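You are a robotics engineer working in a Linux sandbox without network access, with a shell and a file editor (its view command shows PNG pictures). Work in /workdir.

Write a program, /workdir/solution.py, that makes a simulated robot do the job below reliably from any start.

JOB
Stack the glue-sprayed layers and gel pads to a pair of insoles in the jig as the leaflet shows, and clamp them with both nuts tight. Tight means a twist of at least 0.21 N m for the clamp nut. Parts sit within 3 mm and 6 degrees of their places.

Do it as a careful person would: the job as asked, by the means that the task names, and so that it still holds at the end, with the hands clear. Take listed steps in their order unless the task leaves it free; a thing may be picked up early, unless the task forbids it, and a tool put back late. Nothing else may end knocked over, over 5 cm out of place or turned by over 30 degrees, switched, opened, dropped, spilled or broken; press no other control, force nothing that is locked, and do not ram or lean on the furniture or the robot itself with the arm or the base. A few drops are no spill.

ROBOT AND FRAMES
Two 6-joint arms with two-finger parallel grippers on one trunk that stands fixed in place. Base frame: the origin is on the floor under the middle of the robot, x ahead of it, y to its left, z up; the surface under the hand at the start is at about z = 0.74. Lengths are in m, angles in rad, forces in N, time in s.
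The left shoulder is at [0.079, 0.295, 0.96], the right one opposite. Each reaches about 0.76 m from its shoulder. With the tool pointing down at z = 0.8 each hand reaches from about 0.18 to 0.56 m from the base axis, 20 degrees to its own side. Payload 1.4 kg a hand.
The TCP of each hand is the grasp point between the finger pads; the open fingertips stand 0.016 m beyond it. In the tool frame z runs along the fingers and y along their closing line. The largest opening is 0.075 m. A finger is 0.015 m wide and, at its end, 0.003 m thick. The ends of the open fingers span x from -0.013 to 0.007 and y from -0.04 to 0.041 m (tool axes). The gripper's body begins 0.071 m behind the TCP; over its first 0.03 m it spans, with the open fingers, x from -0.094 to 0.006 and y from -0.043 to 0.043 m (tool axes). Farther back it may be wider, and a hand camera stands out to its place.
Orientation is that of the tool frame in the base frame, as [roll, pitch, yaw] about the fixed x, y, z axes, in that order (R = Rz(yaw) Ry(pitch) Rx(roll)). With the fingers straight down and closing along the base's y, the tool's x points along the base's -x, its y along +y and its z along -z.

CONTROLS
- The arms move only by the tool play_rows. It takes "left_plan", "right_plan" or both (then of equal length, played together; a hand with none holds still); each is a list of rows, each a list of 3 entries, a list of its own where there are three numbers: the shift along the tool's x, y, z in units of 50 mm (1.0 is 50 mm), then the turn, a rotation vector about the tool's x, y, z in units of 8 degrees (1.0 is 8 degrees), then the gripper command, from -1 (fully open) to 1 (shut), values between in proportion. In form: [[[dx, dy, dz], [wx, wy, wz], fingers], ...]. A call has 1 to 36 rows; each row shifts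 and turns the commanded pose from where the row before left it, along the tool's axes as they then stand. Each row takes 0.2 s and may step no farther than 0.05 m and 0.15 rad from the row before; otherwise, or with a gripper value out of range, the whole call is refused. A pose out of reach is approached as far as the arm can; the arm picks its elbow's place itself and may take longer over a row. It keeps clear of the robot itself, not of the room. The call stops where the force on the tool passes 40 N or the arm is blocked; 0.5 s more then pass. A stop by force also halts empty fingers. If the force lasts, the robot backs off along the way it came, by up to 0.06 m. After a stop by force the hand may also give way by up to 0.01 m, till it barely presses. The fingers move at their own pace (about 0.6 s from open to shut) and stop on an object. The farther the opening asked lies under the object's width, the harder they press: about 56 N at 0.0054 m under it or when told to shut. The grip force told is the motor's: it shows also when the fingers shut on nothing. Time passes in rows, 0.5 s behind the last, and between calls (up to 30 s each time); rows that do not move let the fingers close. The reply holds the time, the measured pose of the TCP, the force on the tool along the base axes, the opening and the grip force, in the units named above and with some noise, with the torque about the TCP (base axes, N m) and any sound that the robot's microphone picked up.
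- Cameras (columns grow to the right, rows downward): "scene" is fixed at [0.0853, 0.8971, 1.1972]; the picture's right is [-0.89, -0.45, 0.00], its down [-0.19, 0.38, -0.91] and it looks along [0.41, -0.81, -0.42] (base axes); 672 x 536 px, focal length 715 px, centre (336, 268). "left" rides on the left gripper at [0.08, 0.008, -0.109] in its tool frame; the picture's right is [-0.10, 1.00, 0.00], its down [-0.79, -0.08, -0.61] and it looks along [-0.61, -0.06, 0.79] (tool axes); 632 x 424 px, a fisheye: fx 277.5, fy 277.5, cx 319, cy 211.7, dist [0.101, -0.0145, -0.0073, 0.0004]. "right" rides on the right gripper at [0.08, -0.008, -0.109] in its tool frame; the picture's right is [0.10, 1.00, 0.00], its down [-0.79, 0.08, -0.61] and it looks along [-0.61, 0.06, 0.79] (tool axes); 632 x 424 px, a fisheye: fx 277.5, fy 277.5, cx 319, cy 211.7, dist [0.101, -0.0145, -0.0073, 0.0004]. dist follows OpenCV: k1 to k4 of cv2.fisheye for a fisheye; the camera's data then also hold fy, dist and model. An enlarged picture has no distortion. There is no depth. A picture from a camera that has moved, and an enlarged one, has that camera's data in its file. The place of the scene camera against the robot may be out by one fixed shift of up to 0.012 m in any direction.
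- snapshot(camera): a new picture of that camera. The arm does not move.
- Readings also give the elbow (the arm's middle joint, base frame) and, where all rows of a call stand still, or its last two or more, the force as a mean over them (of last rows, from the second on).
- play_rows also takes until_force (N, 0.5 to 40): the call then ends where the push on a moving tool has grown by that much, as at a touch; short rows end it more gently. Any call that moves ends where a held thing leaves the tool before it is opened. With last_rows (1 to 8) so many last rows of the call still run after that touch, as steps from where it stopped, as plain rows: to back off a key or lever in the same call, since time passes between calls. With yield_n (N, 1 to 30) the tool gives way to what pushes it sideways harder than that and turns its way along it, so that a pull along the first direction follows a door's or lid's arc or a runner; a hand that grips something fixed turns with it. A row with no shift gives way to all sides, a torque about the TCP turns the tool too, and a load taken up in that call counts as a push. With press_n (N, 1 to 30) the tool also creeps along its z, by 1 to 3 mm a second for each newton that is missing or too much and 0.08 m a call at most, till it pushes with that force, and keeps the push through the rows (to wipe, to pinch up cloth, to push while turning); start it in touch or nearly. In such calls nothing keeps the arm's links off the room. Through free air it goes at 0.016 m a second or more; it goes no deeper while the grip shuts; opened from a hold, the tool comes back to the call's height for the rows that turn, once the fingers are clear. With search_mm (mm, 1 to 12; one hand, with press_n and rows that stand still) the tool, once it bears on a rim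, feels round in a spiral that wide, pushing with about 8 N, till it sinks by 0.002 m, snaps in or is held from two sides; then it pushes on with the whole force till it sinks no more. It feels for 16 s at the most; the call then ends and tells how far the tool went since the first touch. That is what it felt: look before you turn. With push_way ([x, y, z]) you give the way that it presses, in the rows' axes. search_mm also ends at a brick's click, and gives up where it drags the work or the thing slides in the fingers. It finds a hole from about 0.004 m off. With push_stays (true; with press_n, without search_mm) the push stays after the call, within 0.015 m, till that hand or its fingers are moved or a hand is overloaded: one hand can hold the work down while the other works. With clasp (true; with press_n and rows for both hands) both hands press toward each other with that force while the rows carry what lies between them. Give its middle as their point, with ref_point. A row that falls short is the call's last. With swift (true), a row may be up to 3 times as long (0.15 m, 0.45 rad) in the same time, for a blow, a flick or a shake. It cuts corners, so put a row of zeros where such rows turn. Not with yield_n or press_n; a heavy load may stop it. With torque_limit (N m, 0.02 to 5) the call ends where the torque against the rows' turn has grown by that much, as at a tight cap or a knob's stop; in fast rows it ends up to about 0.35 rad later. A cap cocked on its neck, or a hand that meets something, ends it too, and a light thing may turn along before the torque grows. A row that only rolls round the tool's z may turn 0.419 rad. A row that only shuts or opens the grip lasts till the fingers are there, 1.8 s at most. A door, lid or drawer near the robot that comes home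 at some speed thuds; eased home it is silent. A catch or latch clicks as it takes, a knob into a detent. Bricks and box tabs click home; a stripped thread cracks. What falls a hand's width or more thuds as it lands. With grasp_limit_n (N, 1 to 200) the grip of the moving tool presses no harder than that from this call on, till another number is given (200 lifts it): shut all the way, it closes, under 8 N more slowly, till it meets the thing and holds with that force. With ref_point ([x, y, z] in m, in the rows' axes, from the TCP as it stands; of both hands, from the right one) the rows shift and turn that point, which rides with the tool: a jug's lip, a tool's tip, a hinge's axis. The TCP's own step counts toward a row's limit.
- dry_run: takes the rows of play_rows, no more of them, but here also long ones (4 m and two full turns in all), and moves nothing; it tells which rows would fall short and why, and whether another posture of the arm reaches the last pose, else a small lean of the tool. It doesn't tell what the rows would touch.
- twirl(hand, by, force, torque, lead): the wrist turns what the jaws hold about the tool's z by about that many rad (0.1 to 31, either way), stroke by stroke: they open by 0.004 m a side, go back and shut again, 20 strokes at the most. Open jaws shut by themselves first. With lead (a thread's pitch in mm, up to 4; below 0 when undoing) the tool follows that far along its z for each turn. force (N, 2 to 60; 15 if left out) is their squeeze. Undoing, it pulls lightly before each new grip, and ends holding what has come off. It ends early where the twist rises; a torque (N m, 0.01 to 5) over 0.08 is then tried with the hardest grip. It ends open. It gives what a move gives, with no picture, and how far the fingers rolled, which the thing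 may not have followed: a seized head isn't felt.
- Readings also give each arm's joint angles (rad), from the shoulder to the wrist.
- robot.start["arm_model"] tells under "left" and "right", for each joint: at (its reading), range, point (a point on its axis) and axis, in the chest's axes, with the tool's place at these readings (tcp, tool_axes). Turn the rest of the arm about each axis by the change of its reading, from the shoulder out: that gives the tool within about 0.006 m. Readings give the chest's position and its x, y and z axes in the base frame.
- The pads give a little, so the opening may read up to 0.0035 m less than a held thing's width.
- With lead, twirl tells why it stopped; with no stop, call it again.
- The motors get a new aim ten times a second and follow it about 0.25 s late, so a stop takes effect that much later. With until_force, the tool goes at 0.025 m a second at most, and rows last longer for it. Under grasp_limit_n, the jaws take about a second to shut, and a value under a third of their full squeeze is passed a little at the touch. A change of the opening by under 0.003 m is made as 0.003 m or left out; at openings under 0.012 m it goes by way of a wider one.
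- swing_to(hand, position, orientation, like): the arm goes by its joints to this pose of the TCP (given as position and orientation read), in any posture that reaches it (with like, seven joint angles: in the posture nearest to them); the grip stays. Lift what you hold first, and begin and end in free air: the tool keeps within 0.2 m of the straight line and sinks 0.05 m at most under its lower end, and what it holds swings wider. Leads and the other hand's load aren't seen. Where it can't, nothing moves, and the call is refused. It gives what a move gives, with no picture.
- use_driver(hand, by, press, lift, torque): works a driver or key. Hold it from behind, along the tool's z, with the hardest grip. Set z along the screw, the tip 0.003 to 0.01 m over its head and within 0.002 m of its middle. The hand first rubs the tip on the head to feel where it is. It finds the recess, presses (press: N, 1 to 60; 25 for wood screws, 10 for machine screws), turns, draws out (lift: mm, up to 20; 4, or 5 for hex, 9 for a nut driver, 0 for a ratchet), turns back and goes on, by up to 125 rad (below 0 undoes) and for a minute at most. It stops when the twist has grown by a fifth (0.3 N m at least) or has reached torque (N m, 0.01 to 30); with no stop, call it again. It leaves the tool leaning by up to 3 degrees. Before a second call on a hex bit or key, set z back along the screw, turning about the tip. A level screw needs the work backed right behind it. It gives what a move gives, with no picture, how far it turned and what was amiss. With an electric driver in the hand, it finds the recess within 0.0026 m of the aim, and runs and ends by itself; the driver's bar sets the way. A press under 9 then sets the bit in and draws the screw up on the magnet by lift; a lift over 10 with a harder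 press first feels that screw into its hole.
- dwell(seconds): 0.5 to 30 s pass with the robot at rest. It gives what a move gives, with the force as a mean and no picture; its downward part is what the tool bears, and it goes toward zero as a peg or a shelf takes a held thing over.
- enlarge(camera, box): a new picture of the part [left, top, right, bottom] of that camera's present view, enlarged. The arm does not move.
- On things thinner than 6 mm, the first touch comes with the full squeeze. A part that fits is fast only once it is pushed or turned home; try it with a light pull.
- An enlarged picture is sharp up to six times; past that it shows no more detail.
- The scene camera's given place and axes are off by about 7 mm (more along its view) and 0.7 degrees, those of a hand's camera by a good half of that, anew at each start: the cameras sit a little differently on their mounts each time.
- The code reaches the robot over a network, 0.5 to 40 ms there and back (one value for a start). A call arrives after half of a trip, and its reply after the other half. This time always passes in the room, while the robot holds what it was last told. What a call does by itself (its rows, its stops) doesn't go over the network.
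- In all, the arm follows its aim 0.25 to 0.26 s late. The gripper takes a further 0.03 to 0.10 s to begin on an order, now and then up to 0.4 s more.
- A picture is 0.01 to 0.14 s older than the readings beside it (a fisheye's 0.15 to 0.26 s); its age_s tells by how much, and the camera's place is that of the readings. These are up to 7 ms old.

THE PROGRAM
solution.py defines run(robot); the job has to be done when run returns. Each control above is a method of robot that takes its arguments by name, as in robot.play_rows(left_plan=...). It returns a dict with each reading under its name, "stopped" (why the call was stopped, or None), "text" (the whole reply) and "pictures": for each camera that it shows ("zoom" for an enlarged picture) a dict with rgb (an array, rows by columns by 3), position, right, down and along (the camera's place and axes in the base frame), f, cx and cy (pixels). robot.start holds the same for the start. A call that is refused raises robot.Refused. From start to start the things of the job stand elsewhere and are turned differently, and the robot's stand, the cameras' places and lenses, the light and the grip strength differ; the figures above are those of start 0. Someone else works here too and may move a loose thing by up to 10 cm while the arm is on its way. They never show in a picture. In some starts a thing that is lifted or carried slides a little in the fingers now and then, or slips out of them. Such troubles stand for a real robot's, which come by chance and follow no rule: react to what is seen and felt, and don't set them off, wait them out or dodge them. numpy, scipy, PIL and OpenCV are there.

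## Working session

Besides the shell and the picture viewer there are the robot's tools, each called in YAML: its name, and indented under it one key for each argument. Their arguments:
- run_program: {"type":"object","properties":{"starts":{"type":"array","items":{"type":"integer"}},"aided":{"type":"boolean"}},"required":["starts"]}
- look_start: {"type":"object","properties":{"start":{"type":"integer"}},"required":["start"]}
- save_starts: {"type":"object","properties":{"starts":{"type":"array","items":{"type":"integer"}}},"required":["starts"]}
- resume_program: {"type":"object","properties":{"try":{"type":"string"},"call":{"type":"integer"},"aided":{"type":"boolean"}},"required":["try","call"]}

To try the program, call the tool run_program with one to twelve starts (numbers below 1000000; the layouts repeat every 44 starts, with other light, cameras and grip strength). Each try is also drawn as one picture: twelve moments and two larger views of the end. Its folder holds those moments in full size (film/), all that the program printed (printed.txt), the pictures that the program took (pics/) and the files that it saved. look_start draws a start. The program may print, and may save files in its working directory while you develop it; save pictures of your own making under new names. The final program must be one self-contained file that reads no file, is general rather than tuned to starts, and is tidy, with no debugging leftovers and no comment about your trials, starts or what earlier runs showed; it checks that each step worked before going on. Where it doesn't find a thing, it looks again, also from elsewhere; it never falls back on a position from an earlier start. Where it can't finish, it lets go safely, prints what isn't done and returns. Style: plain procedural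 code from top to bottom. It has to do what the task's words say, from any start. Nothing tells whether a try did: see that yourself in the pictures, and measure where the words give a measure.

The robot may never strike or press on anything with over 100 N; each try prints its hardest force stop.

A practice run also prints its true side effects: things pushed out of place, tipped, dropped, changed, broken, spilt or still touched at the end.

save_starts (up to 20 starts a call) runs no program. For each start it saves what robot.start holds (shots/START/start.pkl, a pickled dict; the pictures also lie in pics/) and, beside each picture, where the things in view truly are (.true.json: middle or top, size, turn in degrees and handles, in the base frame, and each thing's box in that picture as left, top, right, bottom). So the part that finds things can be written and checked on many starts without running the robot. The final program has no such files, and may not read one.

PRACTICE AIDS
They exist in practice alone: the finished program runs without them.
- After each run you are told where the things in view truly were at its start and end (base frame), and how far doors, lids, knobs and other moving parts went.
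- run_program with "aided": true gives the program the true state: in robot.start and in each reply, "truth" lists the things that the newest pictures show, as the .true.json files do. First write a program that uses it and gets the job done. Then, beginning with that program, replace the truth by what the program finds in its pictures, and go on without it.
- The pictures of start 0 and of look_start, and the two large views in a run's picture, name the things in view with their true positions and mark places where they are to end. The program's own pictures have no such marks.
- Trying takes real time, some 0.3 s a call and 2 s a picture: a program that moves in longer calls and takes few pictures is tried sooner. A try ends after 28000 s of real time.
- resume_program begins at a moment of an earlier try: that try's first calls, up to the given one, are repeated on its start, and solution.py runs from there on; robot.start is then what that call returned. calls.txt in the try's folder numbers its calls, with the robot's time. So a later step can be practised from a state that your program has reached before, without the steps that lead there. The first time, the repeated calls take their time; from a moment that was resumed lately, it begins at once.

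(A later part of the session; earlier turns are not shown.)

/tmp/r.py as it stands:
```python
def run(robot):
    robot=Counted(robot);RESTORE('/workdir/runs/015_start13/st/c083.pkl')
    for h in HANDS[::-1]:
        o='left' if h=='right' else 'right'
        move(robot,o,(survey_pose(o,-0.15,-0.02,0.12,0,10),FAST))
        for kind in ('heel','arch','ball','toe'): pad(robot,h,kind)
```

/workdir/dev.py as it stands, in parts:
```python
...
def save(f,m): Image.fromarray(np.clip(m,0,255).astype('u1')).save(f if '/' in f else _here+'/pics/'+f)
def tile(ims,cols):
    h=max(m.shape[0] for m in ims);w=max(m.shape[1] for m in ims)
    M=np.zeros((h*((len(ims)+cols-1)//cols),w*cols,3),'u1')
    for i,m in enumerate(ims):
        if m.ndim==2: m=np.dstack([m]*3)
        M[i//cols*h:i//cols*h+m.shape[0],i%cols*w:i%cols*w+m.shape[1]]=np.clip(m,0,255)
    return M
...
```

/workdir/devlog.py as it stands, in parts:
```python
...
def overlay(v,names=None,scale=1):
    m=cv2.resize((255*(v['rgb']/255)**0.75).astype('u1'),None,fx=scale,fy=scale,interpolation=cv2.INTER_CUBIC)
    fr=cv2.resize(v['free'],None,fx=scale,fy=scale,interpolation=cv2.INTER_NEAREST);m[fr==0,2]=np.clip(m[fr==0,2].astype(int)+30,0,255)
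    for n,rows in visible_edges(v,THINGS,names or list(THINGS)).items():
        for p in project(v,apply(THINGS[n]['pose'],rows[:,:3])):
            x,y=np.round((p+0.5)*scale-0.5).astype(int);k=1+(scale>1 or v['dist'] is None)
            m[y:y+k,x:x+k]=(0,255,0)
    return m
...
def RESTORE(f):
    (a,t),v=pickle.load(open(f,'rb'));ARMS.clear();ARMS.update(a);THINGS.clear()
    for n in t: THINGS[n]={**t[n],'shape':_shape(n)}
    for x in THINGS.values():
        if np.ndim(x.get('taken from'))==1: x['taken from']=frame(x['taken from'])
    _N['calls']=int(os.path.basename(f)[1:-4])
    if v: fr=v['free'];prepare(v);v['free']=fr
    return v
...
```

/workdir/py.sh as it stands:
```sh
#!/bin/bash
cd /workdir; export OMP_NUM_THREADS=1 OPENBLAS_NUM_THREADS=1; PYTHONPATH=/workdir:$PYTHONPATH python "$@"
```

```bash
cd /workdir; cat src/survey.py src/find.py; cat devlog.py exp/r.py build.py
```

```text
# ---------------------------------------------------------------- the survey

FAST, EASY, SLOW = 0.04, 0.02, 0.008
STEADY, ROUGH = loose(1.0 * MM, 0.003), loose(2.0 * MM, 0.008)


def tool_at(position, heading=0.0, tilt=0.0):
    return frame(position, pointing(heading, tilt))


def add_tray(side):
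    """Enters a tray with its parts, in the middle of the region where it is sought."""
    sign, tray = SIDE[side], side + " tray"
    THINGS[tray] = {"shape": tray_shape(sign), "pose": flat(0.59, 0.31 * sign, TABLE), "on": None}
    for kind in THICK:
        THINGS[f"{side} {kind}"] = {"shape": part_shape(kind, sign), "on": tray,
                                    "pose": THINGS[tray]["pose"] @ tray_place(kind, sign)}


def find_tray(view, side):
    """Finds a tray in a view whose camera is only roughly known, and levels the camera by it."""
    tray, reported = side + " tray", view["pose"]
    for _ in range(4):
        add_tray(side)
        names, view["pose"] = carried_by(tray), reported
        for spread, tries in (([0.17, 0.15, 0.01, 0.04, 0.04, 0.12], 9000), ([0.02, 0.02, 0.02, 0.07, 0.07, 0.06], 1500)):
            pivot = THINGS[tray]["pose"] @ frame((-0.07, 0, 0))
            shift_thing(tray, search([view], THINGS, names, pivot, spread, tries)[0])
        found = THINGS[tray]["pose"]
        level = displaced(reported, np.r_[0, 0, 0, np.cross(found[:3, 2], (0, 0, 1))]) @ inverse(reported) @ found
        motion = flat(*level[:2, 3], TABLE, yaw_of(level)) @ inverse(found)
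        shift_thing(tray, motion)
        view["pose"] = motion @ view["pose"]
        seen = fit([view], THINGS, names, {}, loose(0.02, 0.1), (8, 5, 3, 3))[0]
        LOG('tray', side, seen)
        if sum(count > 15 and share > 0.75 for count, share in seen.values()) >= 5:
            return True
    return False


def find_jig(view, middle):
    """Finds the jig near the middle, whichever way round it stands."""
    THINGS["jig"] = {"shape": jig_shape(), "on": None}
    best = (0, flat(*middle, TABLE))
    for attempt, quarter in enumerate((0, 2, 1, 3, 0, 2, 1, 3)):
        THINGS["jig"]["pose"] = flat(*middle, TABLE, quarter * np.pi / 2)
        for spread, tries in (([0.06, 0.04, 0, 0, 0, 0.15], 1500), ([0.008, 0.008, 0, 0, 0, 0.04], 300)):
            shift_thing("jig", search([view], THINGS, ["jig"], THINGS["jig"]["pose"], spread, tries)[0])
        count, share = fit([view], THINGS, ["jig"], {"jig": lying(0.01, 0.1)}, STEADY / 100)[0]["jig"]
        LOG('jig', quarter, count, share)
        if count > 100 and share > best[0]:
            best = (share, THINGS["jig"]["pose"])
        if best[0] > (0.85 if attempt < 3 else 0.75):
            break
    THINGS["jig"]["pose"] = best[1]
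    return best[0] > 0.65


def in_reach(hand, pose):
    """The pose, drawn toward the middle of the arm's range as far as is needed to reach it."""
    inward = (ARM_BASE[hand] - pose[:3, 3]) * [1, 1, 0]
    inward = unit(inward) * np.sign(np.linalg.norm(inward) - 0.33)
    for way in np.arange(0, 0.3, 0.01):
        if joints_for(hand, frame(way * inward) @ pose, 0.07) is not None:
            return frame(way * inward) @ pose
    raise Unfinished(f"the {hand} hand can't get near {np.round(pose[:3, 3], 3)}")


def in_view(seen):
    return sum(count for count, _ in seen.values())


def matched(seen):
    """The share of all edge samples in sight that a fit has matched."""
    counts, shares = np.transpose([(1, 0), *seen.values()])
    return counts @ shares / counts.sum()


def find_camera(view, names, spread):
    """Finds the camera's true pose from things whose places are known."""
    for share in (1, 0.3):
        motion = search([view], THINGS, names, frame(view["pose"][:3, 3]), spread * share, int(2500 * share))[0]
        move_camera([view], inverse(motion))
    seen = fit([view], THINGS, names, {}, spread, (8, 5, 3, 3))[0]
    LOG('camera', view["hand"], matched(seen), difference(view["pose"], tool_pose(view["hand"]) @ camera_mount(view["hand"])) * 1000)
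    return in_view(seen) > 200 and matched(seen) > 0.6


def survey_pose(hand, x, y, z, heading, tilt):
    place = apply(THINGS[hand + " tray"]["pose"], (x, y * SIDE[hand], z))
    return in_reach(hand, tool_at(place, heading * SIDE[hand] * DEG, tilt * DEG))


def survey(robot):
    """Finds the trays and the jig, and calibrates both arms and their cameras against them."""
    reply = robot.dwell(seconds=1.5)
    for hand in HANDS:
        ARMS[hand] = new_arm(hand, reply, make_view(robot.snapshot(camera=hand)["pictures"][hand]))
    for hand in HANDS:
        for x, y in ((0.43, 0.29), (0.47, 0.2), (0.4, 0.38)):
            swing(robot, hand, solve_arm(hand, tool_at((x, y * SIDE[hand], 0.95), 0, 18 * DEG)))
            view = take_view(robot, hand, margin=14)
            if find_tray(view, hand):
                break
        else:
            raise Unfinished(f"the {hand} tray isn't found")
        learn_arm(view)
    move_hands(robot, {hand: [(survey_pose(hand, -0.11, -0.16, 0.15, -30, 20), FAST)] for hand in HANDS})
    jig = None
    for hand in HANDS:
        learn_fingers(robot, hand)
        view, tray = take_view(robot, hand, wait=0), hand + " tray"
        find_camera(view, carried_by(tray), loose(0.012, 0.04))
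        if not find_jig(view, THINGS[tray]["pose"][:2, 3] - (0.026, 0.311 * SIDE[hand])):
            raise Unfinished("the jig isn't found")
        if jig is not None:
            motion = jig @ inverse(THINGS["jig"]["pose"])
            shift_thing(tray, motion)
            shift_thing("jig", motion)
            view["pose"] = motion @ view["pose"]
            ARMS[hand]["sightings"] = [(angles, motion @ pose) for angles, pose in ARMS[hand]["sightings"]]
        jig = THINGS["jig"]["pose"]
        learn_arm(view)
        SHOW(view)
    for number, place in enumerate([(-0.06, -0.13, 0.11, -10, 30), (-0.08, 0.06, 0.13, -75, 10),
                                    (-0.1, -0.02, 0.13, 60, 0), (-0.18, -0.14, 0.14, 0, -5)]):
        for hand in HANDS:
            ARMS[hand]["opening"] = 0.035
        move_hands(robot, {hand: [(survey_pose(hand, *place), FAST)] for hand in HANDS})
        time.sleep(0.6)
        for hand in HANDS:
            if number == 0:
                learn_fingers(robot, hand)
            view = take_view(robot, hand, wait=0)
            if find_camera(view, carried_by(hand + " tray") + ["jig"], loose(0.01, 0.03)):
                learn_arm(view)
            SHOW(view)
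    LOG('errors', {hand: ARMS[hand]["errors"] * 1000 for hand in HANDS})


def follow(view, base):
    """Seeks the jig or a tray, with all that is on it, where the view doesn't show it in its place."""
    names, was = carried_by(base), THINGS[base]["pose"]
    for extent, tries in (([0.015, 0.015, 0, 0, 0, 0.08], 1000), ([0.11, 0.11, 0, 0, 0, 0.4], 15000)):
        for spread in ((extent, tries), ([0.006, 0.006, 0, 0, 0, 0.04], 300)):
            shift_thing(base, search([view], THINGS, names, THINGS[base]["pose"], *spread)[0])
        seen = fit([view], THINGS, names, {base: lying(0.005, 0.05)}, STEADY)[0]
        LOG('FOLLOW', base, in_view(seen), matched(seen), offset(base, was))
        if in_view(seen) > 150 and matched(seen) > 0.7:
            if np.linalg.norm(difference(THINGS[base]["pose"], was) / loose(0.01, 0.1)) > 1:
                raise Mishap(f"the {base} has moved")
            return
        shift_thing(base, was @ inverse(THINGS[base]["pose"]))


def look(robot, hand, free=None, zoom=None):
    """Takes a picture (with zoom, also an enlarged one round that point) and fits the camera and the free things."""
    ARMS[hand]["rest"] = np.eye(4)
    view, free = take_view(robot, hand), free or {}
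    before = tool_pose(hand)
    known = [name for name in THINGS if np.linalg.norm((THINGS[name]["pose"] - tool_pose(hand))[:2, 3]) < 0.4
             and THINGS[name]["on"] not in HANDS and name not in free]
    expected = view["pose"]
    seen = fit([view], THINGS, known, {}, ROUGH, (7, 4))[0]
    if matched(seen) < 0.55:
        move_camera([view], expected @ inverse(view["pose"]))
        if not find_camera(view, known, 2 * ROUGH):
            move_camera([view], expected @ inverse(view["pose"]))
        seen = fit([view], THINGS, known, {}, ROUGH / 3, (4,))[0]
    for base in ("jig", hand + " tray"):
        group = {name: seen[name] for name in carried_by(base) if name in seen}
        if in_view(group) > 150 and matched(group) < 0.45:
            follow(view, base)
            seen = fit([view], THINGS, known, {}, ROUGH / 3, (4,))[0]
    known = [name for name in known if seen[name][1] > 0.4]
    free = {**({"jig": lying(0.5 * MM, 0.003)} if "jig" in known else {}), **free}
    names = list(dict.fromkeys(known + list(free))) or ["jig"]
    view["seen"] = fit([view], THINGS, names, free, ROUGH / 2, (7, 4, 3))[0]
    trust_view(view)
    LOG('look', hand, difference(tool_pose(hand), before) * 1000, view["seen"], 'ODD', {n: s for n, s in seen.items() if n not in known})
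    SHOW(view)
    if zoom is not None:
        wide, view = view, take_view(robot, hand, zoom, wait=0)
        view["seen"] = fit([view, wide], THINGS, names, free, ROUGH / 2, (8, 5, 3))[0]
        trust_view(view)
        LOG('look zoom', hand, difference(tool_pose(hand), before) * 1000, view["seen"])
        SHOW(view)
    return view


# ---------------------------------------------------------------- finding loose things

# What sets each kind off from its surroundings: weights of the logarithms of red, green and blue.
TINT = {"board": (1.2, -1, 0), "foam": (-0.6, 1, 0), "cover": (-1, -0.3, 0.9), "block": (1, 0, -0.7),
        "heel": (-1, 0, 1), "arch": (1, -1.4, 0.4), "ball": (1, 0, -1), "toe": (-0.7, 1, -0.3),
        "bar": (1, -1.6, 0.6), "nut": (-0.6, 1.6, -1)}
CELL = 2 * MM


def is_small(name):
    return kind_of(name) in (*PAD_SIZE, "nut")


def middle_of(name):
    return apply(THINGS[name]["pose"], (0, 0, np.mean(THINGS[name]["shape"]["slabs"][0]["z"])))


def lean_of(name):
    return np.arccos(np.clip(THINGS[name]["pose"][2, 2], -1, 1))


def shows(view, name, share=0.55):
    return view["seen"][name][0] > 12 and view["seen"][name][1] > share


def lose(name):
    """Takes a thing out of the model until it is found again, near where it last was."""
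    if "sought at" not in THINGS[name]:
        THINGS[name].update({"sought at": middle_of(name), "pose": frame((-1, 0, 0)), "on": None})


def refit(view, name, pivot, extent, spread):
    """Seeks a thing that the view doesn't show well within the extent round its pose."""
    if not shows(view, name, 0.7):
        shift_thing(name, search([view], THINGS, [name], pivot, extent, 3000)[0])
        view["seen"].update(fit([view], THINGS, [name], {name: spread}, STEADY / 100)[0])
        trust_view(view)


def colour_seeds(view, name, middle, half, count):
    """(Contrast, place, yaw) of the spots within half (m, x and y) of the middle that have the thing's colour and outline."""
    outline = THINGS[name]["shape"]["slabs"][0]
    border = int(np.linalg.norm(outline["points"], axis=1).max() / CELL) + 6
    nx, ny = (np.array(half) / CELL).astype(int) + border
    grid = np.dstack([*np.mgrid[-nx:nx + 1, -ny:ny + 1] * CELL + np.reshape(middle[:2], (2, 1, 1)),
                      np.full((2 * nx + 1, 2 * ny + 1), TABLE + 0.016)])
    pixels = project(view, grid)
    twins = [THINGS[other] for other in THINGS if kind_of(other) == kind_of(name)]
    eye = view["pose"][:3, 3]
    taken = hidden(eye + 1.2 * (grid.reshape(-1, 3) - eye), eye, twins).reshape(grid.shape[:2])
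    usable = (sample(view["free"], pixels) > 250) & (cv2.dilate(taken.astype(np.uint8), np.ones((3, 3))) == 0)
    if not usable.any():
        return []
    tint = np.log(sample(view["smooth"], pixels) + 12) @ np.float32(TINT[kind_of(name)])
    tint[~usable] = np.median(tint[usable])
    wider = cv2.getStructuringElement(cv2.MORPH_ELLIPSE, (int(np.ptp(outline["points"][:, 1]) / CELL) + 10,) * 2)
    tint = cv2.morphologyEx(cv2.GaussianBlur(tint, (0, 0), 1), cv2.MORPH_TOPHAT, wider) * usable
    patch = np.dstack(np.mgrid[-border:border + 1, -border:border + 1]) * CELL
    yaws, scores = np.arange(0, 2 * np.pi, 4 / border), []
    for yaw in yaws:
        inside = (depth_inside(outline, patch @ turn((0, 0, yaw))[:2, :2]) > 0).astype(np.float32)
        ring = cv2.dilate(inside, np.ones((9, 9))) - cv2.dilate(inside, np.ones((3, 3)))
        scores.append(cv2.filter2D(tint, -1, inside / inside.sum() - ring / ring.sum())[border:-border, border:-border])
    best, seeds = np.max(scores, 0), []
    for _ in range(count):
        i, j = np.unravel_index(best.argmax(), best.shape)
        yaw = yaws[np.argmax([score[i, j] for score in scores])]
        seeds.append((float(best[i, j]), grid[i + border, j + border], yaw))
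        cv2.ellipse(best, (int(j), int(i)), (min(border, 18), border), -yaw / DEG, 0, 360, -1, -1)
    return seeds


def best_match(views, name, guesses, spread, tries):
    """Sets the thing to the pose, near one of the guesses, that fits the views best; returns how well it fits."""
    thing, results = THINGS[name], []
    middle = frame((0, 0, thing["shape"]["slabs"][0]["z"][1] * 0.7))
    others = {other: THINGS[other] for other in THINGS if kind_of(other) == "nut" or other == name}
    for share, keep in ((1, 4), (0.4, 2), (0.15, 1)):
        results = []
        for thing["pose"] in guesses:
            motion, score = search(views, others, [name], thing["pose"] @ middle, np.multiply(spread, share), tries)
            results.append((score, motion @ thing["pose"]))
        results.sort(key=lambda result: -result[0])
        guesses = [pose for _, pose in results[:keep]]
    thing["pose"] = guesses[0]
    return results[0][0]


def guesses_at(name, middle, yaw):
    """Poses in which a thing with its middle about there may lie; a nut may also be tipped to any side."""
    if kind_of(name) != "nut":
        return [flat(*middle + [0, 0, dz * MM], yaw) for dz in (-14, -4, 6)]
    turns = [(0, 0), (0, 180)] + [(way, tip) for tip in (45, 90, 130) for way in range(0, 360, 45)]
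    return [frame(middle, turn((0, 0, way * DEG)) @ turn((0, tip * DEG, 0))) @ frame((0, 0, -HEAD_MIDDLE))
            for way, tip in turns]


def crossing(views, points):
    """The point nearest to the sight lines from the views through the points."""
    eyes = [view["pose"][:3, 3] for view in views]
    across = [np.eye(3) - np.outer(unit(point - eye), unit(point - eye)) for point, eye in zip(points, eyes)]
    return np.linalg.solve(sum(across), sum(A @ eye for A, eye in zip(across, eyes)))


def ground_under(name):
    """The heights at which the thing may rest where it is: on the table, or on other things."""
    heights = [TABLE]
    for other, thing in THINGS.items():
        part = thing["shape"]["slabs"][0]
        if other != name and depth_inside(part, apply(inverse(thing["pose"]), middle_of(name))[:2]) > 0:
            tops = {"tray": (TRAY_TOP, RAIL_TOP), "jig": (PLATE_TOP,)}.get(kind_of(other), (part["z"][1] / MM,))
            heights += [thing["pose"][2, 3] + top * MM for top in tops]
    return np.array(heights)


def examine(robot, hand, name, place):
    """Looks at the place from two sides, and finds how the thing would lie there; returns how well that fits."""
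    small, thing, views, seeds = is_small(name), THINGS[name], [], []
    for side in (-35, 35):
        heading = radial(hand, place) + side * DEG
        travel(robot, hand, in_reach(hand, tool_at(place + [0, 0, 0.085 if small else 0.14], heading, 0)))
        view = look(robot, hand)
        seeds += colour_seeds(view, name, place, (0.03, 0.03), 1)
        if len(seeds) == len(views):
            return 0
        views.append(take_view(robot, hand, seeds[-1][1], 110, wait=0) if small else view)
    middle = crossing(views, [seed[1] for seed in seeds])
    middle[2] = np.clip(middle[2], TABLE + 0.008, TABLE + 0.07)
    spread = [0.007, 0.007, 0.007, 0.4, 0.4, 0.27] if small else [0.02, 0.01, 0.008, 0.2, 0.12, 0.1]
    score = best_match(views, name, guesses_at(name, middle, max(seeds, key=lambda seed: seed[0])[2]), spread, 600)
    count, share = fit(views, THINGS, [name], {name: loose(2 * MM, 0.1)}, STEADY / 100, (8, 5, 3, 3))[0][name]
    LOG('EXAMINE', name, [s[0] for s in seeds], (middle - middle_of(name)) * 1000, score, count, share, (thing["pose"][:3, 3] - [0, 0, TABLE]) * 1000, 'lean', lean_of(name) / DEG, yaw_of(thing["pose"]) / DEG)
    SHOW(views[-1])
    if lean_of(name) < 30 * DEG:
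        leaning, top = thing["pose"], np.array([0, 0, thing["shape"]["slabs"][0]["z"][1]])
        level = best_match(views, name, [flat(*apply(leaning, top) - top, yaw_of(leaning))], np.multiply(spread, (1, 1, 1, 0, 0, 1)), 1500)
        drop = thing["pose"][2, 3] - ground_under(name)
        LOG('level', level, drop * 1000)
        if level < score - 0.08 and leaning[2, 2] < np.cos((7 if small else 2) * DEG):
            thing["pose"] = leaning
        elif np.abs(drop).min() < 4 * MM or drop[0] < 0:
            thing["pose"] = raised(thing["pose"], -drop[np.abs(drop).argmin()])
        score = max(score, level)
    return score if count > 40 else 0


def likely_places(view, name, station, expected):
    """The two spots in the view that look most like the thing, in colour and outline."""
    places, nowhere = [], THINGS[name]["pose"]
    for contrast, place, yaw in colour_seeds(view, name, station, (0.16, 0.16), 10 if is_small(name) else 5):
        if contrast > 0.05:
            outline = best_match([view], name, [flat(*place - [0, 0, 0.01], yaw)], [0.012, 0.008, 0.008, 0, 0, 0.1], 400)
            places.append((np.log(contrast) + 3 * outline - 4 * np.linalg.norm((place - expected)[:2]), place))
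            LOG('seed', name, contrast, outline, place[:2] * 1000, places[-1][0])
    THINGS[name]["pose"] = nowhere
    return [place for _, place in sorted(places, key=lambda each: -each[0])[:2]]


def locate(robot, hand, name):
    """Seeks a lost thing from several stations, round where it was last and on the way that it was carried."""
    thing = THINGS[name]
    if "sought at" not in thing:
        return
    last, nowhere = thing["sought at"], thing["pose"]
    first = thing.get("taken from", frame(last))[:3, 3]
    spots = [last, first, (first + last) / 2] if np.linalg.norm((first - last)[:2]) > 0.08 else [last]
    ARMS[hand]["opening"] = 0.02
    stations = ((0, 0, 0), (0, 0.09, -40), (0, -0.09, 40), (-0.1, 0, 0), (0.08, 0, 60), (0.08, 0, -60))
    for number, (x, y, heading) in enumerate(stations):
        for spot in spots:
            station = np.array([spot[0] + x, spot[1] + y, TABLE + 0.17])
            travel(robot, hand, in_reach(hand, tool_at(station, radial(hand, station) + heading * DEG, 0)))
            for place in likely_places(look(robot, hand), name, station, spot):
                if examine(robot, hand, name, place) > 0.7 - 0.03 * number:
                    del thing["sought at"]
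                    return
                thing["pose"] = nowhere
    raise Unfinished(f"the {name} isn't found")
import pickle,os,sys
np.set_printoptions(precision=2,suppress=True,linewidth=190)
_T0=time.time()
def _fmt(a):
    if isinstance(a,list): return "("+" ".join(_fmt(x) for x in a)+")"
    if isinstance(a,np.ndarray) and a.ndim==1: return '['+' '.join('%.1f'%x if abs(x)<100 else '%.0f'%x for x in a)+']'
    if isinstance(a,dict): return ' '.join(f"{k.replace('left ','L').replace('right ','R')}:{_fmt(v)}" for k,v in a.items() if not (isinstance(v,tuple) and len(v)==2 and np.isscalar(v[0]) and v[0]==0))
    if isinstance(a,tuple): return '/'.join(_fmt(x) for x in a)
    if isinstance(a,(float,np.floating)): return '%.2f'%a
    return str(a)
def LOG(*a): print(*[_fmt(x) for x in a],flush=True)
_N={'calls':0,'clock':0}
def overlay(v,names=None,scale=1):
    m=cv2.resize((255*(v['rgb']/255)**0.75).astype('u1'),None,fx=scale,fy=scale,interpolation=cv2.INTER_CUBIC)
    fr=cv2.resize(v['free'],None,fx=scale,fy=scale,interpolation=cv2.INTER_NEAREST);m[fr==0,2]=np.clip(m[fr==0,2].astype(int)+30,0,255)
    for n,rows in visible_edges(v,THINGS,names or list(THINGS)).items():
        for p in project(v,apply(THINGS[n]['pose'],rows[:,:3])):
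            x,y=np.round((p+0.5)*scale-0.5).astype(int);k=1+(scale>1 or v['dist'] is None)
            m[y:y+k,x:x+k]=(0,255,0)
    return m
def _state():
    return ARMS,{n:{k:x for k,x in t.items() if k!='shape'} for n,t in THINGS.items()}
def SHOW(v):
    os.makedirs('st',exist_ok=True)
    pickle.dump((_state(),{k:x for k,x in v.items() if k not in('smooth','distances')}),open('st/v%03d.pkl'%_N['calls'],'wb'))
def CHECK(tag=''):
    os.makedirs('st',exist_ok=True)
    pickle.dump((_state(),None),open('st/c%03d.pkl'%_N['calls'],'wb'));LOG('=== checkpoint',tag,'clock',_N['clock'],'real %.0f cpu %.0f'%(time.time()-_T0,time.process_time()))
def _shape(n):
    if n=='jig': return jig_shape()
    if n=='bar': return bar_shape()
    if 'nut' in n: return nut_shape()
    s,k=n.split();return tray_shape(SIDE[s]) if k=='tray' else part_shape(k,SIDE[s])
def RESTORE(f):
    (a,t),v=pickle.load(open(f,'rb'));ARMS.clear();ARMS.update(a);THINGS.clear()
    for n in t: THINGS[n]={**t[n],'shape':_shape(n)}
    for x in THINGS.values():
        if np.ndim(x.get('taken from'))==1: x['taken from']=frame(x['taken from'])
    _N['calls']=int(os.path.basename(f)[1:-4])
    if v: fr=v['free'];prepare(v);v['free']=fr
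    return v
def LOG(*a): print('[%d]'%_N['calls'],*[_fmt(x) for x in a],flush=True,file=open('log.txt','a') if '/runs/' in os.getcwd() else sys.stdout)
class Counted:
    def __init__(s,r): s._r=r;s.start=r.start;s.Refused=r.Refused;s.spent={}
    def __getattr__(s,n):
        def f(**k):
            t=time.time();r=getattr(s._r,n)(**k);_N['calls']+=1;_N['clock']=r.get('clock',_N['clock'])
            a=s.spent.setdefault(n,[0,0]);a[0]+=1;a[1]+=time.time()-t
            odd=[l for l in r['text'].split('\n') if not l.startswith(('clock','left_','right_','chest','left joints','right joints')) and 'so far' not in l]
            if odd and n not in('snapshot','enlarge'): LOG('SAID',odd)
            if r.get('truth'): _N['truth']=r['truth']
            return r
        return f

def TRUTH(n):
    t=_N.get('truth')
    if not t: return
    if isinstance(t,dict): t=[x for v in t.values() for x in (v['things'] if isinstance(v,dict) else v)] if 'things' not in t else t['things']
    c=[x for x in t if kind_of(n) in x['name']]
    if c:
        x=min(c,key=lambda x:np.linalg.norm(np.array(x['centre'])-middle_of(n)));LOG('   truth',n,str(x['centre']),x.get('tilt'))
def RESUME(robot,f):
    robot=Counted(robot);RESTORE('/workdir/runs/'+f);return robot
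_run=run
def run(robot):
    _run(Counted(robot));CHECK('end')
import sys
src=''.join(open(f'/workdir/src/{f}.py').read() for f in open('/workdir/src/order.txt').read().split())
open('/workdir/solution.py','w').write(src+'\n\n'+open('/workdir/devlog.py').read()+''.join(open(f).read() for f in sys.argv[1:]))
compile(open('/workdir/solution.py').read(),'solution.py','exec')
```

```bash
cd /workdir; for s in 0 1 2 4 6 7 8 12 13 17 18 21; do echo "=== $s"; grep -E "MISHAP|UNFINISHED|checkpoint end" runs/045_start$s/log.txt | cut -c1-170; done; cat lg.sh rng.sh sv.py; nproc
```

```text
=== 0
[403] MISHAP the right tray has moved
[435] MISHAP stopped in row 7 (right hand): the held thing left the tool; the commanded pose is now the measured one
[491] MISHAP the fingers missed the left nut
[543] MISHAP the fingers missed the left nut
[552] MISHAP the left hand can't reach the left nut
[553] MISHAP the left hand can't reach the left nut
[554] MISHAP the left hand can't reach the left nut
[555] MISHAP the left hand can't reach the left nut
[556] MISHAP the left hand can't reach the left nut
[557] MISHAP the left hand can't reach the left nut
[557] UNFINISHED the left nut isn't in place
[560] === checkpoint end clock 1133.40 real 1502 cpu 121
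=== 1
[223] MISHAP the right heel isn't at its cut-out
[245] MISHAP the fingers missed the right heel
[345] MISHAP the fingers missed the right heel
[452] MISHAP the fingers missed the right heel
[662] MISHAP the right heel isn't where it was
[684] MISHAP the fingers missed the right heel
[778] MISHAP the fingers missed the right heel
[940] MISHAP the fingers missed the right heel
[940] UNFINISHED the right heel isn't in place
[945] === checkpoint end clock 1882.90 real 2433 cpu 282
=== 2
[112] MISHAP stopped in row 7 (right hand): the held thing left the tool; the commanded pose is now the measured one
[365] MISHAP the fingers missed the left cover
[537] MISHAP the right nut hasn't gone down over the stud
[606] MISHAP the fingers missed the right nut on its stud
[824] MISHAP stopped in row 7 (right hand): the held thing left the tool; the commanded pose is now the measured one
[844] MISHAP stopped in row 6 (right hand): the held thing left the tool; the commanded pose is now the measured one
[862] MISHAP stopped in row 7 (right hand): the held thing left the tool; the commanded pose is now the measured one
[882] MISHAP stopped in row 6 (right hand): the held thing left the tool; the commanded pose is now the measured one
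[900] MISHAP stopped in row 6 (right hand): the held thing left the tool; the commanded pose is now the measured one
[913] MISHAP the jig has moved
[931] MISHAP stopped in row 7 (right hand): the held thing left the tool; the commanded pose is now the measured one
[953] MISHAP stopped in row 7 (right hand): the held thing left the tool; the commanded pose is now the measured one
[953] UNFINISHED the jig isn't in place
[963] === checkpoint end clock 1825.80 real 3601 cpu 118
=== 4
[682] === checkpoint end clock 1349.90 real 2783 cpu 74
=== 6
[296] MISHAP the right hand doesn't reach [ 0.55 -0.14  0.79]
[298] MISHAP the right hand doesn't reach [ 0.55 -0.14  0.81]
[299] MISHAP the right hand doesn't reach [ 0.55 -0.14  0.81]
[300] MISHAP the right hand doesn't reach [ 0.55 -0.14  0.81]
[301] MISHAP the right hand doesn't reach [ 0.55 -0.14  0.81]
[302] MISHAP the right hand doesn't reach [ 0.55 -0.14  0.81]
[303] MISHAP the right hand doesn't reach [ 0.55 -0.14  0.81]
[304] MISHAP the right hand doesn't reach [ 0.55 -0.14  0.81]
[304] UNFINISHED the right toe isn't in place
[307] === checkpoint end clock 617.80 real 769 cpu 56
=== 7
[97] MISHAP the left board doesn't lie flat in its nest
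[388] MISHAP the right block isn't where it was
[514] MISHAP the right nut hasn't gone down over the stud
[698] UNFINISHED the left nut jams on its stud
[703] === checkpoint end clock 1413.00 real 2644 cpu 92
=== 8
[699] MISHAP stopped in row 7 (right hand): the held thing left the tool; the commanded pose is now the measured one
[718] MISHAP stopped in row 8 (right hand): the held thing left the tool; the commanded pose is now the measured one
[734] MISHAP the jig has moved
[750] MISHAP stopped in row 3 (right hand): the held thing left the tool; the commanded pose is now the measured one
[752] MISHAP stopped in row 1 (right hand): the held thing left the tool; the commanded pose is now the measured one
[784] === checkpoint end clock 1488.40 real 2981 cpu 86
=== 12
[271] MISHAP the right heel isn't at its cut-out
[293] MISHAP the fingers missed the right heel
[443] MISHAP stopped in row 6 (right hand): the held thing left the tool; the commanded pose is now the measured one
[467] MISHAP the fingers missed the right heel
[553] UNFINISHED the right heel isn't found
[557] === checkpoint end clock 1096.60 real 1459 cpu 134
=== 13
[271] MISHAP the left cover has caught on a pin
[280] MISHAP the left cover has caught on a pin
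[285] MISHAP the left hand doesn't reach [0.46 0.06 0.78]
[292] MISHAP the left hand doesn't reach [0.46 0.06 0.78]
[298] MISHAP the left hand doesn't reach [0.46 0.06 0.78]
[307] MISHAP the left hand doesn't reach [0.46 0.06 0.78]
[313] MISHAP the left hand doesn't reach [0.46 0.06 0.78]
[319] MISHAP the left hand doesn't reach [0.46 0.06 0.78]
[319] UNFINISHED the left cover isn't in place
[326] === checkpoint end clock 630.20 real 913 cpu 46
=== 17
[275] MISHAP the right heel isn't at its cut-out
[332] MISHAP the fingers missed the right heel
[480] MISHAP the fingers missed the right heel
[632] MISHAP the fingers missed the right heel
[780] MISHAP the fingers missed the right heel
[1036] UNFINISHED the right heel isn't found
[1039] === checkpoint end clock 2081.40 real 2454 cpu 318
=== 18
[875] === checkpoint end clock 1595.50 real 3333 cpu 91
=== 21
[115] MISHAP the right board doesn't lie flat in its nest
[243] MISHAP the fingers missed the right heel
[415] MISHAP the fingers missed the right cover
[737] MISHAP the fingers missed the left nut on its stud
[793] === checkpoint end clock 1615.90 real 3140 cpu 101
#!/bin/bash
cut -c1-${W:-190} runs/$1/log.txt | grep -v '] look\|checkpoint\|] camera\|] fingers\|] errors\|] tray\|] jig' | sed 's/  */ /g; s/\[ /[/g'
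#!/bin/bash
W=${W:-170} ./lg.sh $1 | awk -F'[][]' -v a=$2 -v b=$3 '$2>=a && $2<=b' | grep -v "${4:-SAID}"
from dev import *
import dev
run=sys.argv[1];run=run if '/' in run else glob.glob('runs/*'+run)[-1]
cols,scale=int(sys.argv[2]),float(sys.argv[3]);ims=[]
for a in sys.argv[4:]:
    raw=a.endswith('r');k=int(a.rstrip('r'))
    v=RESTORE(f'{run}/st/v{k:03d}.pkl');m=cv2.resize((255*(v['rgb']/255)**0.75).astype('u1'),None,fx=scale,fy=scale,interpolation=cv2.INTER_CUBIC) if raw else overlay(v,None,scale)
    cv2.putText(m,str(k),(5,20),0,0.7,(255,255,0),2);ims.append(m)
save('a.png',tile(ims,cols))
2
```

```bash
cd /workdir; for s in 0 1 2 4 6 7 8 12 13 17 18 21; do echo "=== $s"; grep -E "\] PAD" runs/045_start$s/log.txt | awk '{printf "%s %s%s %s/%s | ", $1,substr($3,1,1),$4,$5,$6} END {print ""}'; done
```

```text
=== 0
[178] larch 0.61/0.96 | [186] larch 0.73/0.89 | [194] larch 0.98/0.80 | [214] rarch 0.68/0.95 | [223] rarch 0.91/0.94 | [243] lheel 0.97/0.67 | [262] rheel 0.49/0.95 | [270] rheel 0.95/0.69 | [293] ltoe 1.00/0.62 | [314] rtoe 1.00/0.67 | [338] lball 0.46/0.92 | [347] lball 0.96/0.69 | [368] rball 0.49/0.97 | [377] rball 1.00/0.77 | 
=== 1
[164] larch 1.00/0.98 | [182] rarch 0.72/0.85 | [201] lheel 0.98/0.67 | [223] rheel 0.50/0.58 | 
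=== 2
[184] larch 0.98/0.97 | [203] rarch 0.99/0.76 | [228] lheel 0.97/0.68 | [248] rheel 0.98/0.69 | [268] ltoe 0.49/0.84 | [279] ltoe 1.00/0.68 | [298] rtoe 0.90/0.67 | [320] lball 0.99/0.88 | [345] rball 0.54/0.97 | [356] rball 0.99/0.95 | 
=== 4
[159] larch 0.63/0.90 | [170] larch 0.93/0.86 | [187] rarch 1.00/1.00 | [204] lheel 0.95/0.68 | [223] rheel 0.98/0.69 | [243] ltoe 1.00/0.67 | [263] rtoe 0.95/0.67 | [282] lball 0.52/0.99 | [290] lball 0.99/0.86 | [312] rball 0.99/0.98 | 
=== 6
[183] larch 0.58/0.92 | [191] larch 0.81/0.79 | [210] rarch 1.00/0.99 | [232] lheel 0.47/0.92 | [242] lheel 0.93/0.70 | [264] rheel 0.97/0.57 | [283] ltoe 1.00/0.67 | 
=== 7
[182] larch 0.99/0.98 | [198] rarch 0.99/0.83 | [216] lheel 0.97/0.72 | [235] rheel 0.98/0.69 | [258] ltoe 1.00/0.68 | [277] rtoe 1.00/0.62 | [299] lball 0.97/0.91 | [321] rball 0.55/0.96 | [332] rball 1.00/0.94 | 
=== 8
[162] larch 0.51/0.90 | [172] larch 0.91/0.76 | [191] rarch 0.99/0.95 | [211] lheel 0.98/0.73 | [227] rheel 1.00/0.67 | [248] ltoe 1.00/0.67 | [264] rtoe 0.51/0.95 | [279] rtoe 1.00/0.68 | [300] lball 1.00/0.96 | [317] rball 0.99/0.90 | 
=== 12
[179] larch 0.68/1.00 | [192] larch 0.89/0.99 | [211] rarch 0.65/0.95 | [220] rarch 0.75/0.80 | [241] lheel 1.00/0.68 | [271] rheel 0.43/0.43 | 
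=== 13
[111] larch 0.79/0.91 | [131] rarch 0.90/0.80 | [151] lheel 0.98/0.61 | [168] rheel 1.00/0.64 | [188] ltoe 0.93/0.68 | [206] rtoe 0.93/0.67 | [224] lball 0.46/0.97 | [233] lball 0.97/0.89 | [250] rball 0.49/0.95 | [258] rball 1.00/0.94 | 
=== 17
[202] larch 0.65/0.99 | [212] larch 0.99/1.00 | [234] rarch 0.99/0.93 | [253] lheel 1.00/0.55 | [275] rheel 0.59/0.61 | 
=== 18
[221] larch 0.55/0.95 | [230] larch 0.86/0.90 | [251] rarch 1.00/0.81 | [269] lheel 1.00/0.67 | [292] rheel 1.00/0.46 | [325] ltoe 1.00/0.54 | [345] rtoe 0.41/0.86 | [354] rtoe 0.80/0.67 | [372] lball 1.00/0.91 | [389] rball 0.49/0.96 | [398] rball 0.99/0.84 | 
=== 21
[185] larch 1.00/1.00 | [204] rarch 0.90/0.94 | [225] lheel 0.43/0.97 | [234] lheel 0.82/0.70 | [281] rheel 0.47/0.94 | [289] rheel 0.81/0.69 | [308] ltoe 1.00/0.62 | [327] rtoe 0.54/0.86 | [337] rtoe 0.88/0.68 | [360] lball 0.46/0.99 | [371] lball 0.92/0.69 | [391] rball 0.97/0.94 | 
```

```bash
cd /workdir; ./rng.sh 045_start1 202 224 'xxx'; ./rng.sh 045_start12 242 272 xxx;  ./rng.sh 045_start17 254 276 xxx
cat > /tmp/a.py <<'E'
from dev import *
ims=[]
for run,k in (('045_start1',223),('045_start12',271),('045_start17',275)):
    v=RESTORE(f'runs/{run}/st/v{k:03d}.pkl')
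    ims.append((255*(v['rgb']/255)**0.75).astype('u1'));ims.append(overlay(v))
save('a.png',cv2.resize(tile(ims[::2]+ims[1::2],3),None,fx=0.7,fy=0.7))
E
./py.sh /tmp/a.py
```

```text
[203] grasp right heel 0.00 0.00
[205] BEFORE right heel 83/0.93
[208] settled 2 [0.3 -1.2 0.1]
[209] GRIP right heel 27.10
[213] LOAD right heel 60/0.78 [-2.5 0.1 1.5 0.0 -2.3 0.0] 27.10
[216] settled 3 [1.2 0.6 0.0]
[217] pad [3.7 0.5 0.7]
[218] pad [4.0 0.2 1.5]
[219] pad [0.1 -0.7 1.7]
[223] PAD right heel 0.50 0.58 [-5.2 -0.4 5.0 0.4 -0.7 -0.0]
[223] MISHAP the right heel isn't at its cut-out
[243] grasp right heel 0.00 0.00
[245] BEFORE right heel 83/0.99
[248] settled 2 [0.3 0.2 -0.5]
[249] GRIP right heel 27.20
[253] LOAD right heel 55/0.78 [1.7 -0.1 -6.3 0.0 -5.2 0.0] 27.20
[255] settled 2 [-0.2 1.1 -1.3]
[256] pad [5.0 4.5 4.9]
[257] pad [5.8 3.5 4.8]
[259] LOAD right heel 55/0.73 [1.8 -0.1 -6.5 0.0 -5.7 0.0] 27.20
[263] settled 4 [-0.6 0.9 0.1]
[264] pad [3.2 -2.0 5.0]
[265] pad [2.8 -1.6 4.8]
[266] pad [3.2 -0.9 5.0]
[267] pad [3.0 -0.8 5.0]
[271] PAD right heel 0.43 0.43 [2.7 1.2 2.5 4.5 -7.5 -0.0]
[271] MISHAP the right heel isn't at its cut-out
[255] grasp right heel 14.00 0.00
[257] BEFORE right heel 84/0.96
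[261] settled 3 [-1.2 2.0 -1.0]
[262] GRIP right heel 27.20
[266] LOAD right heel 58/0.78 [-4.8 -0.0 3.3 0.0 -2.8 0.0] 27.20
[268] settled 2 [0.9 0.1 -0.1]
[269] pad [3.8 0.1 0.7]
[270] pad [4.2 0.1 1.0]
[271] pad [4.0 0.2 1.0]
[275] PAD right heel 0.59 0.61 [-0.2 0.6 2.5 1.4 11.4 0.1]
[275] MISHAP the right heel isn't at its cut-out
```

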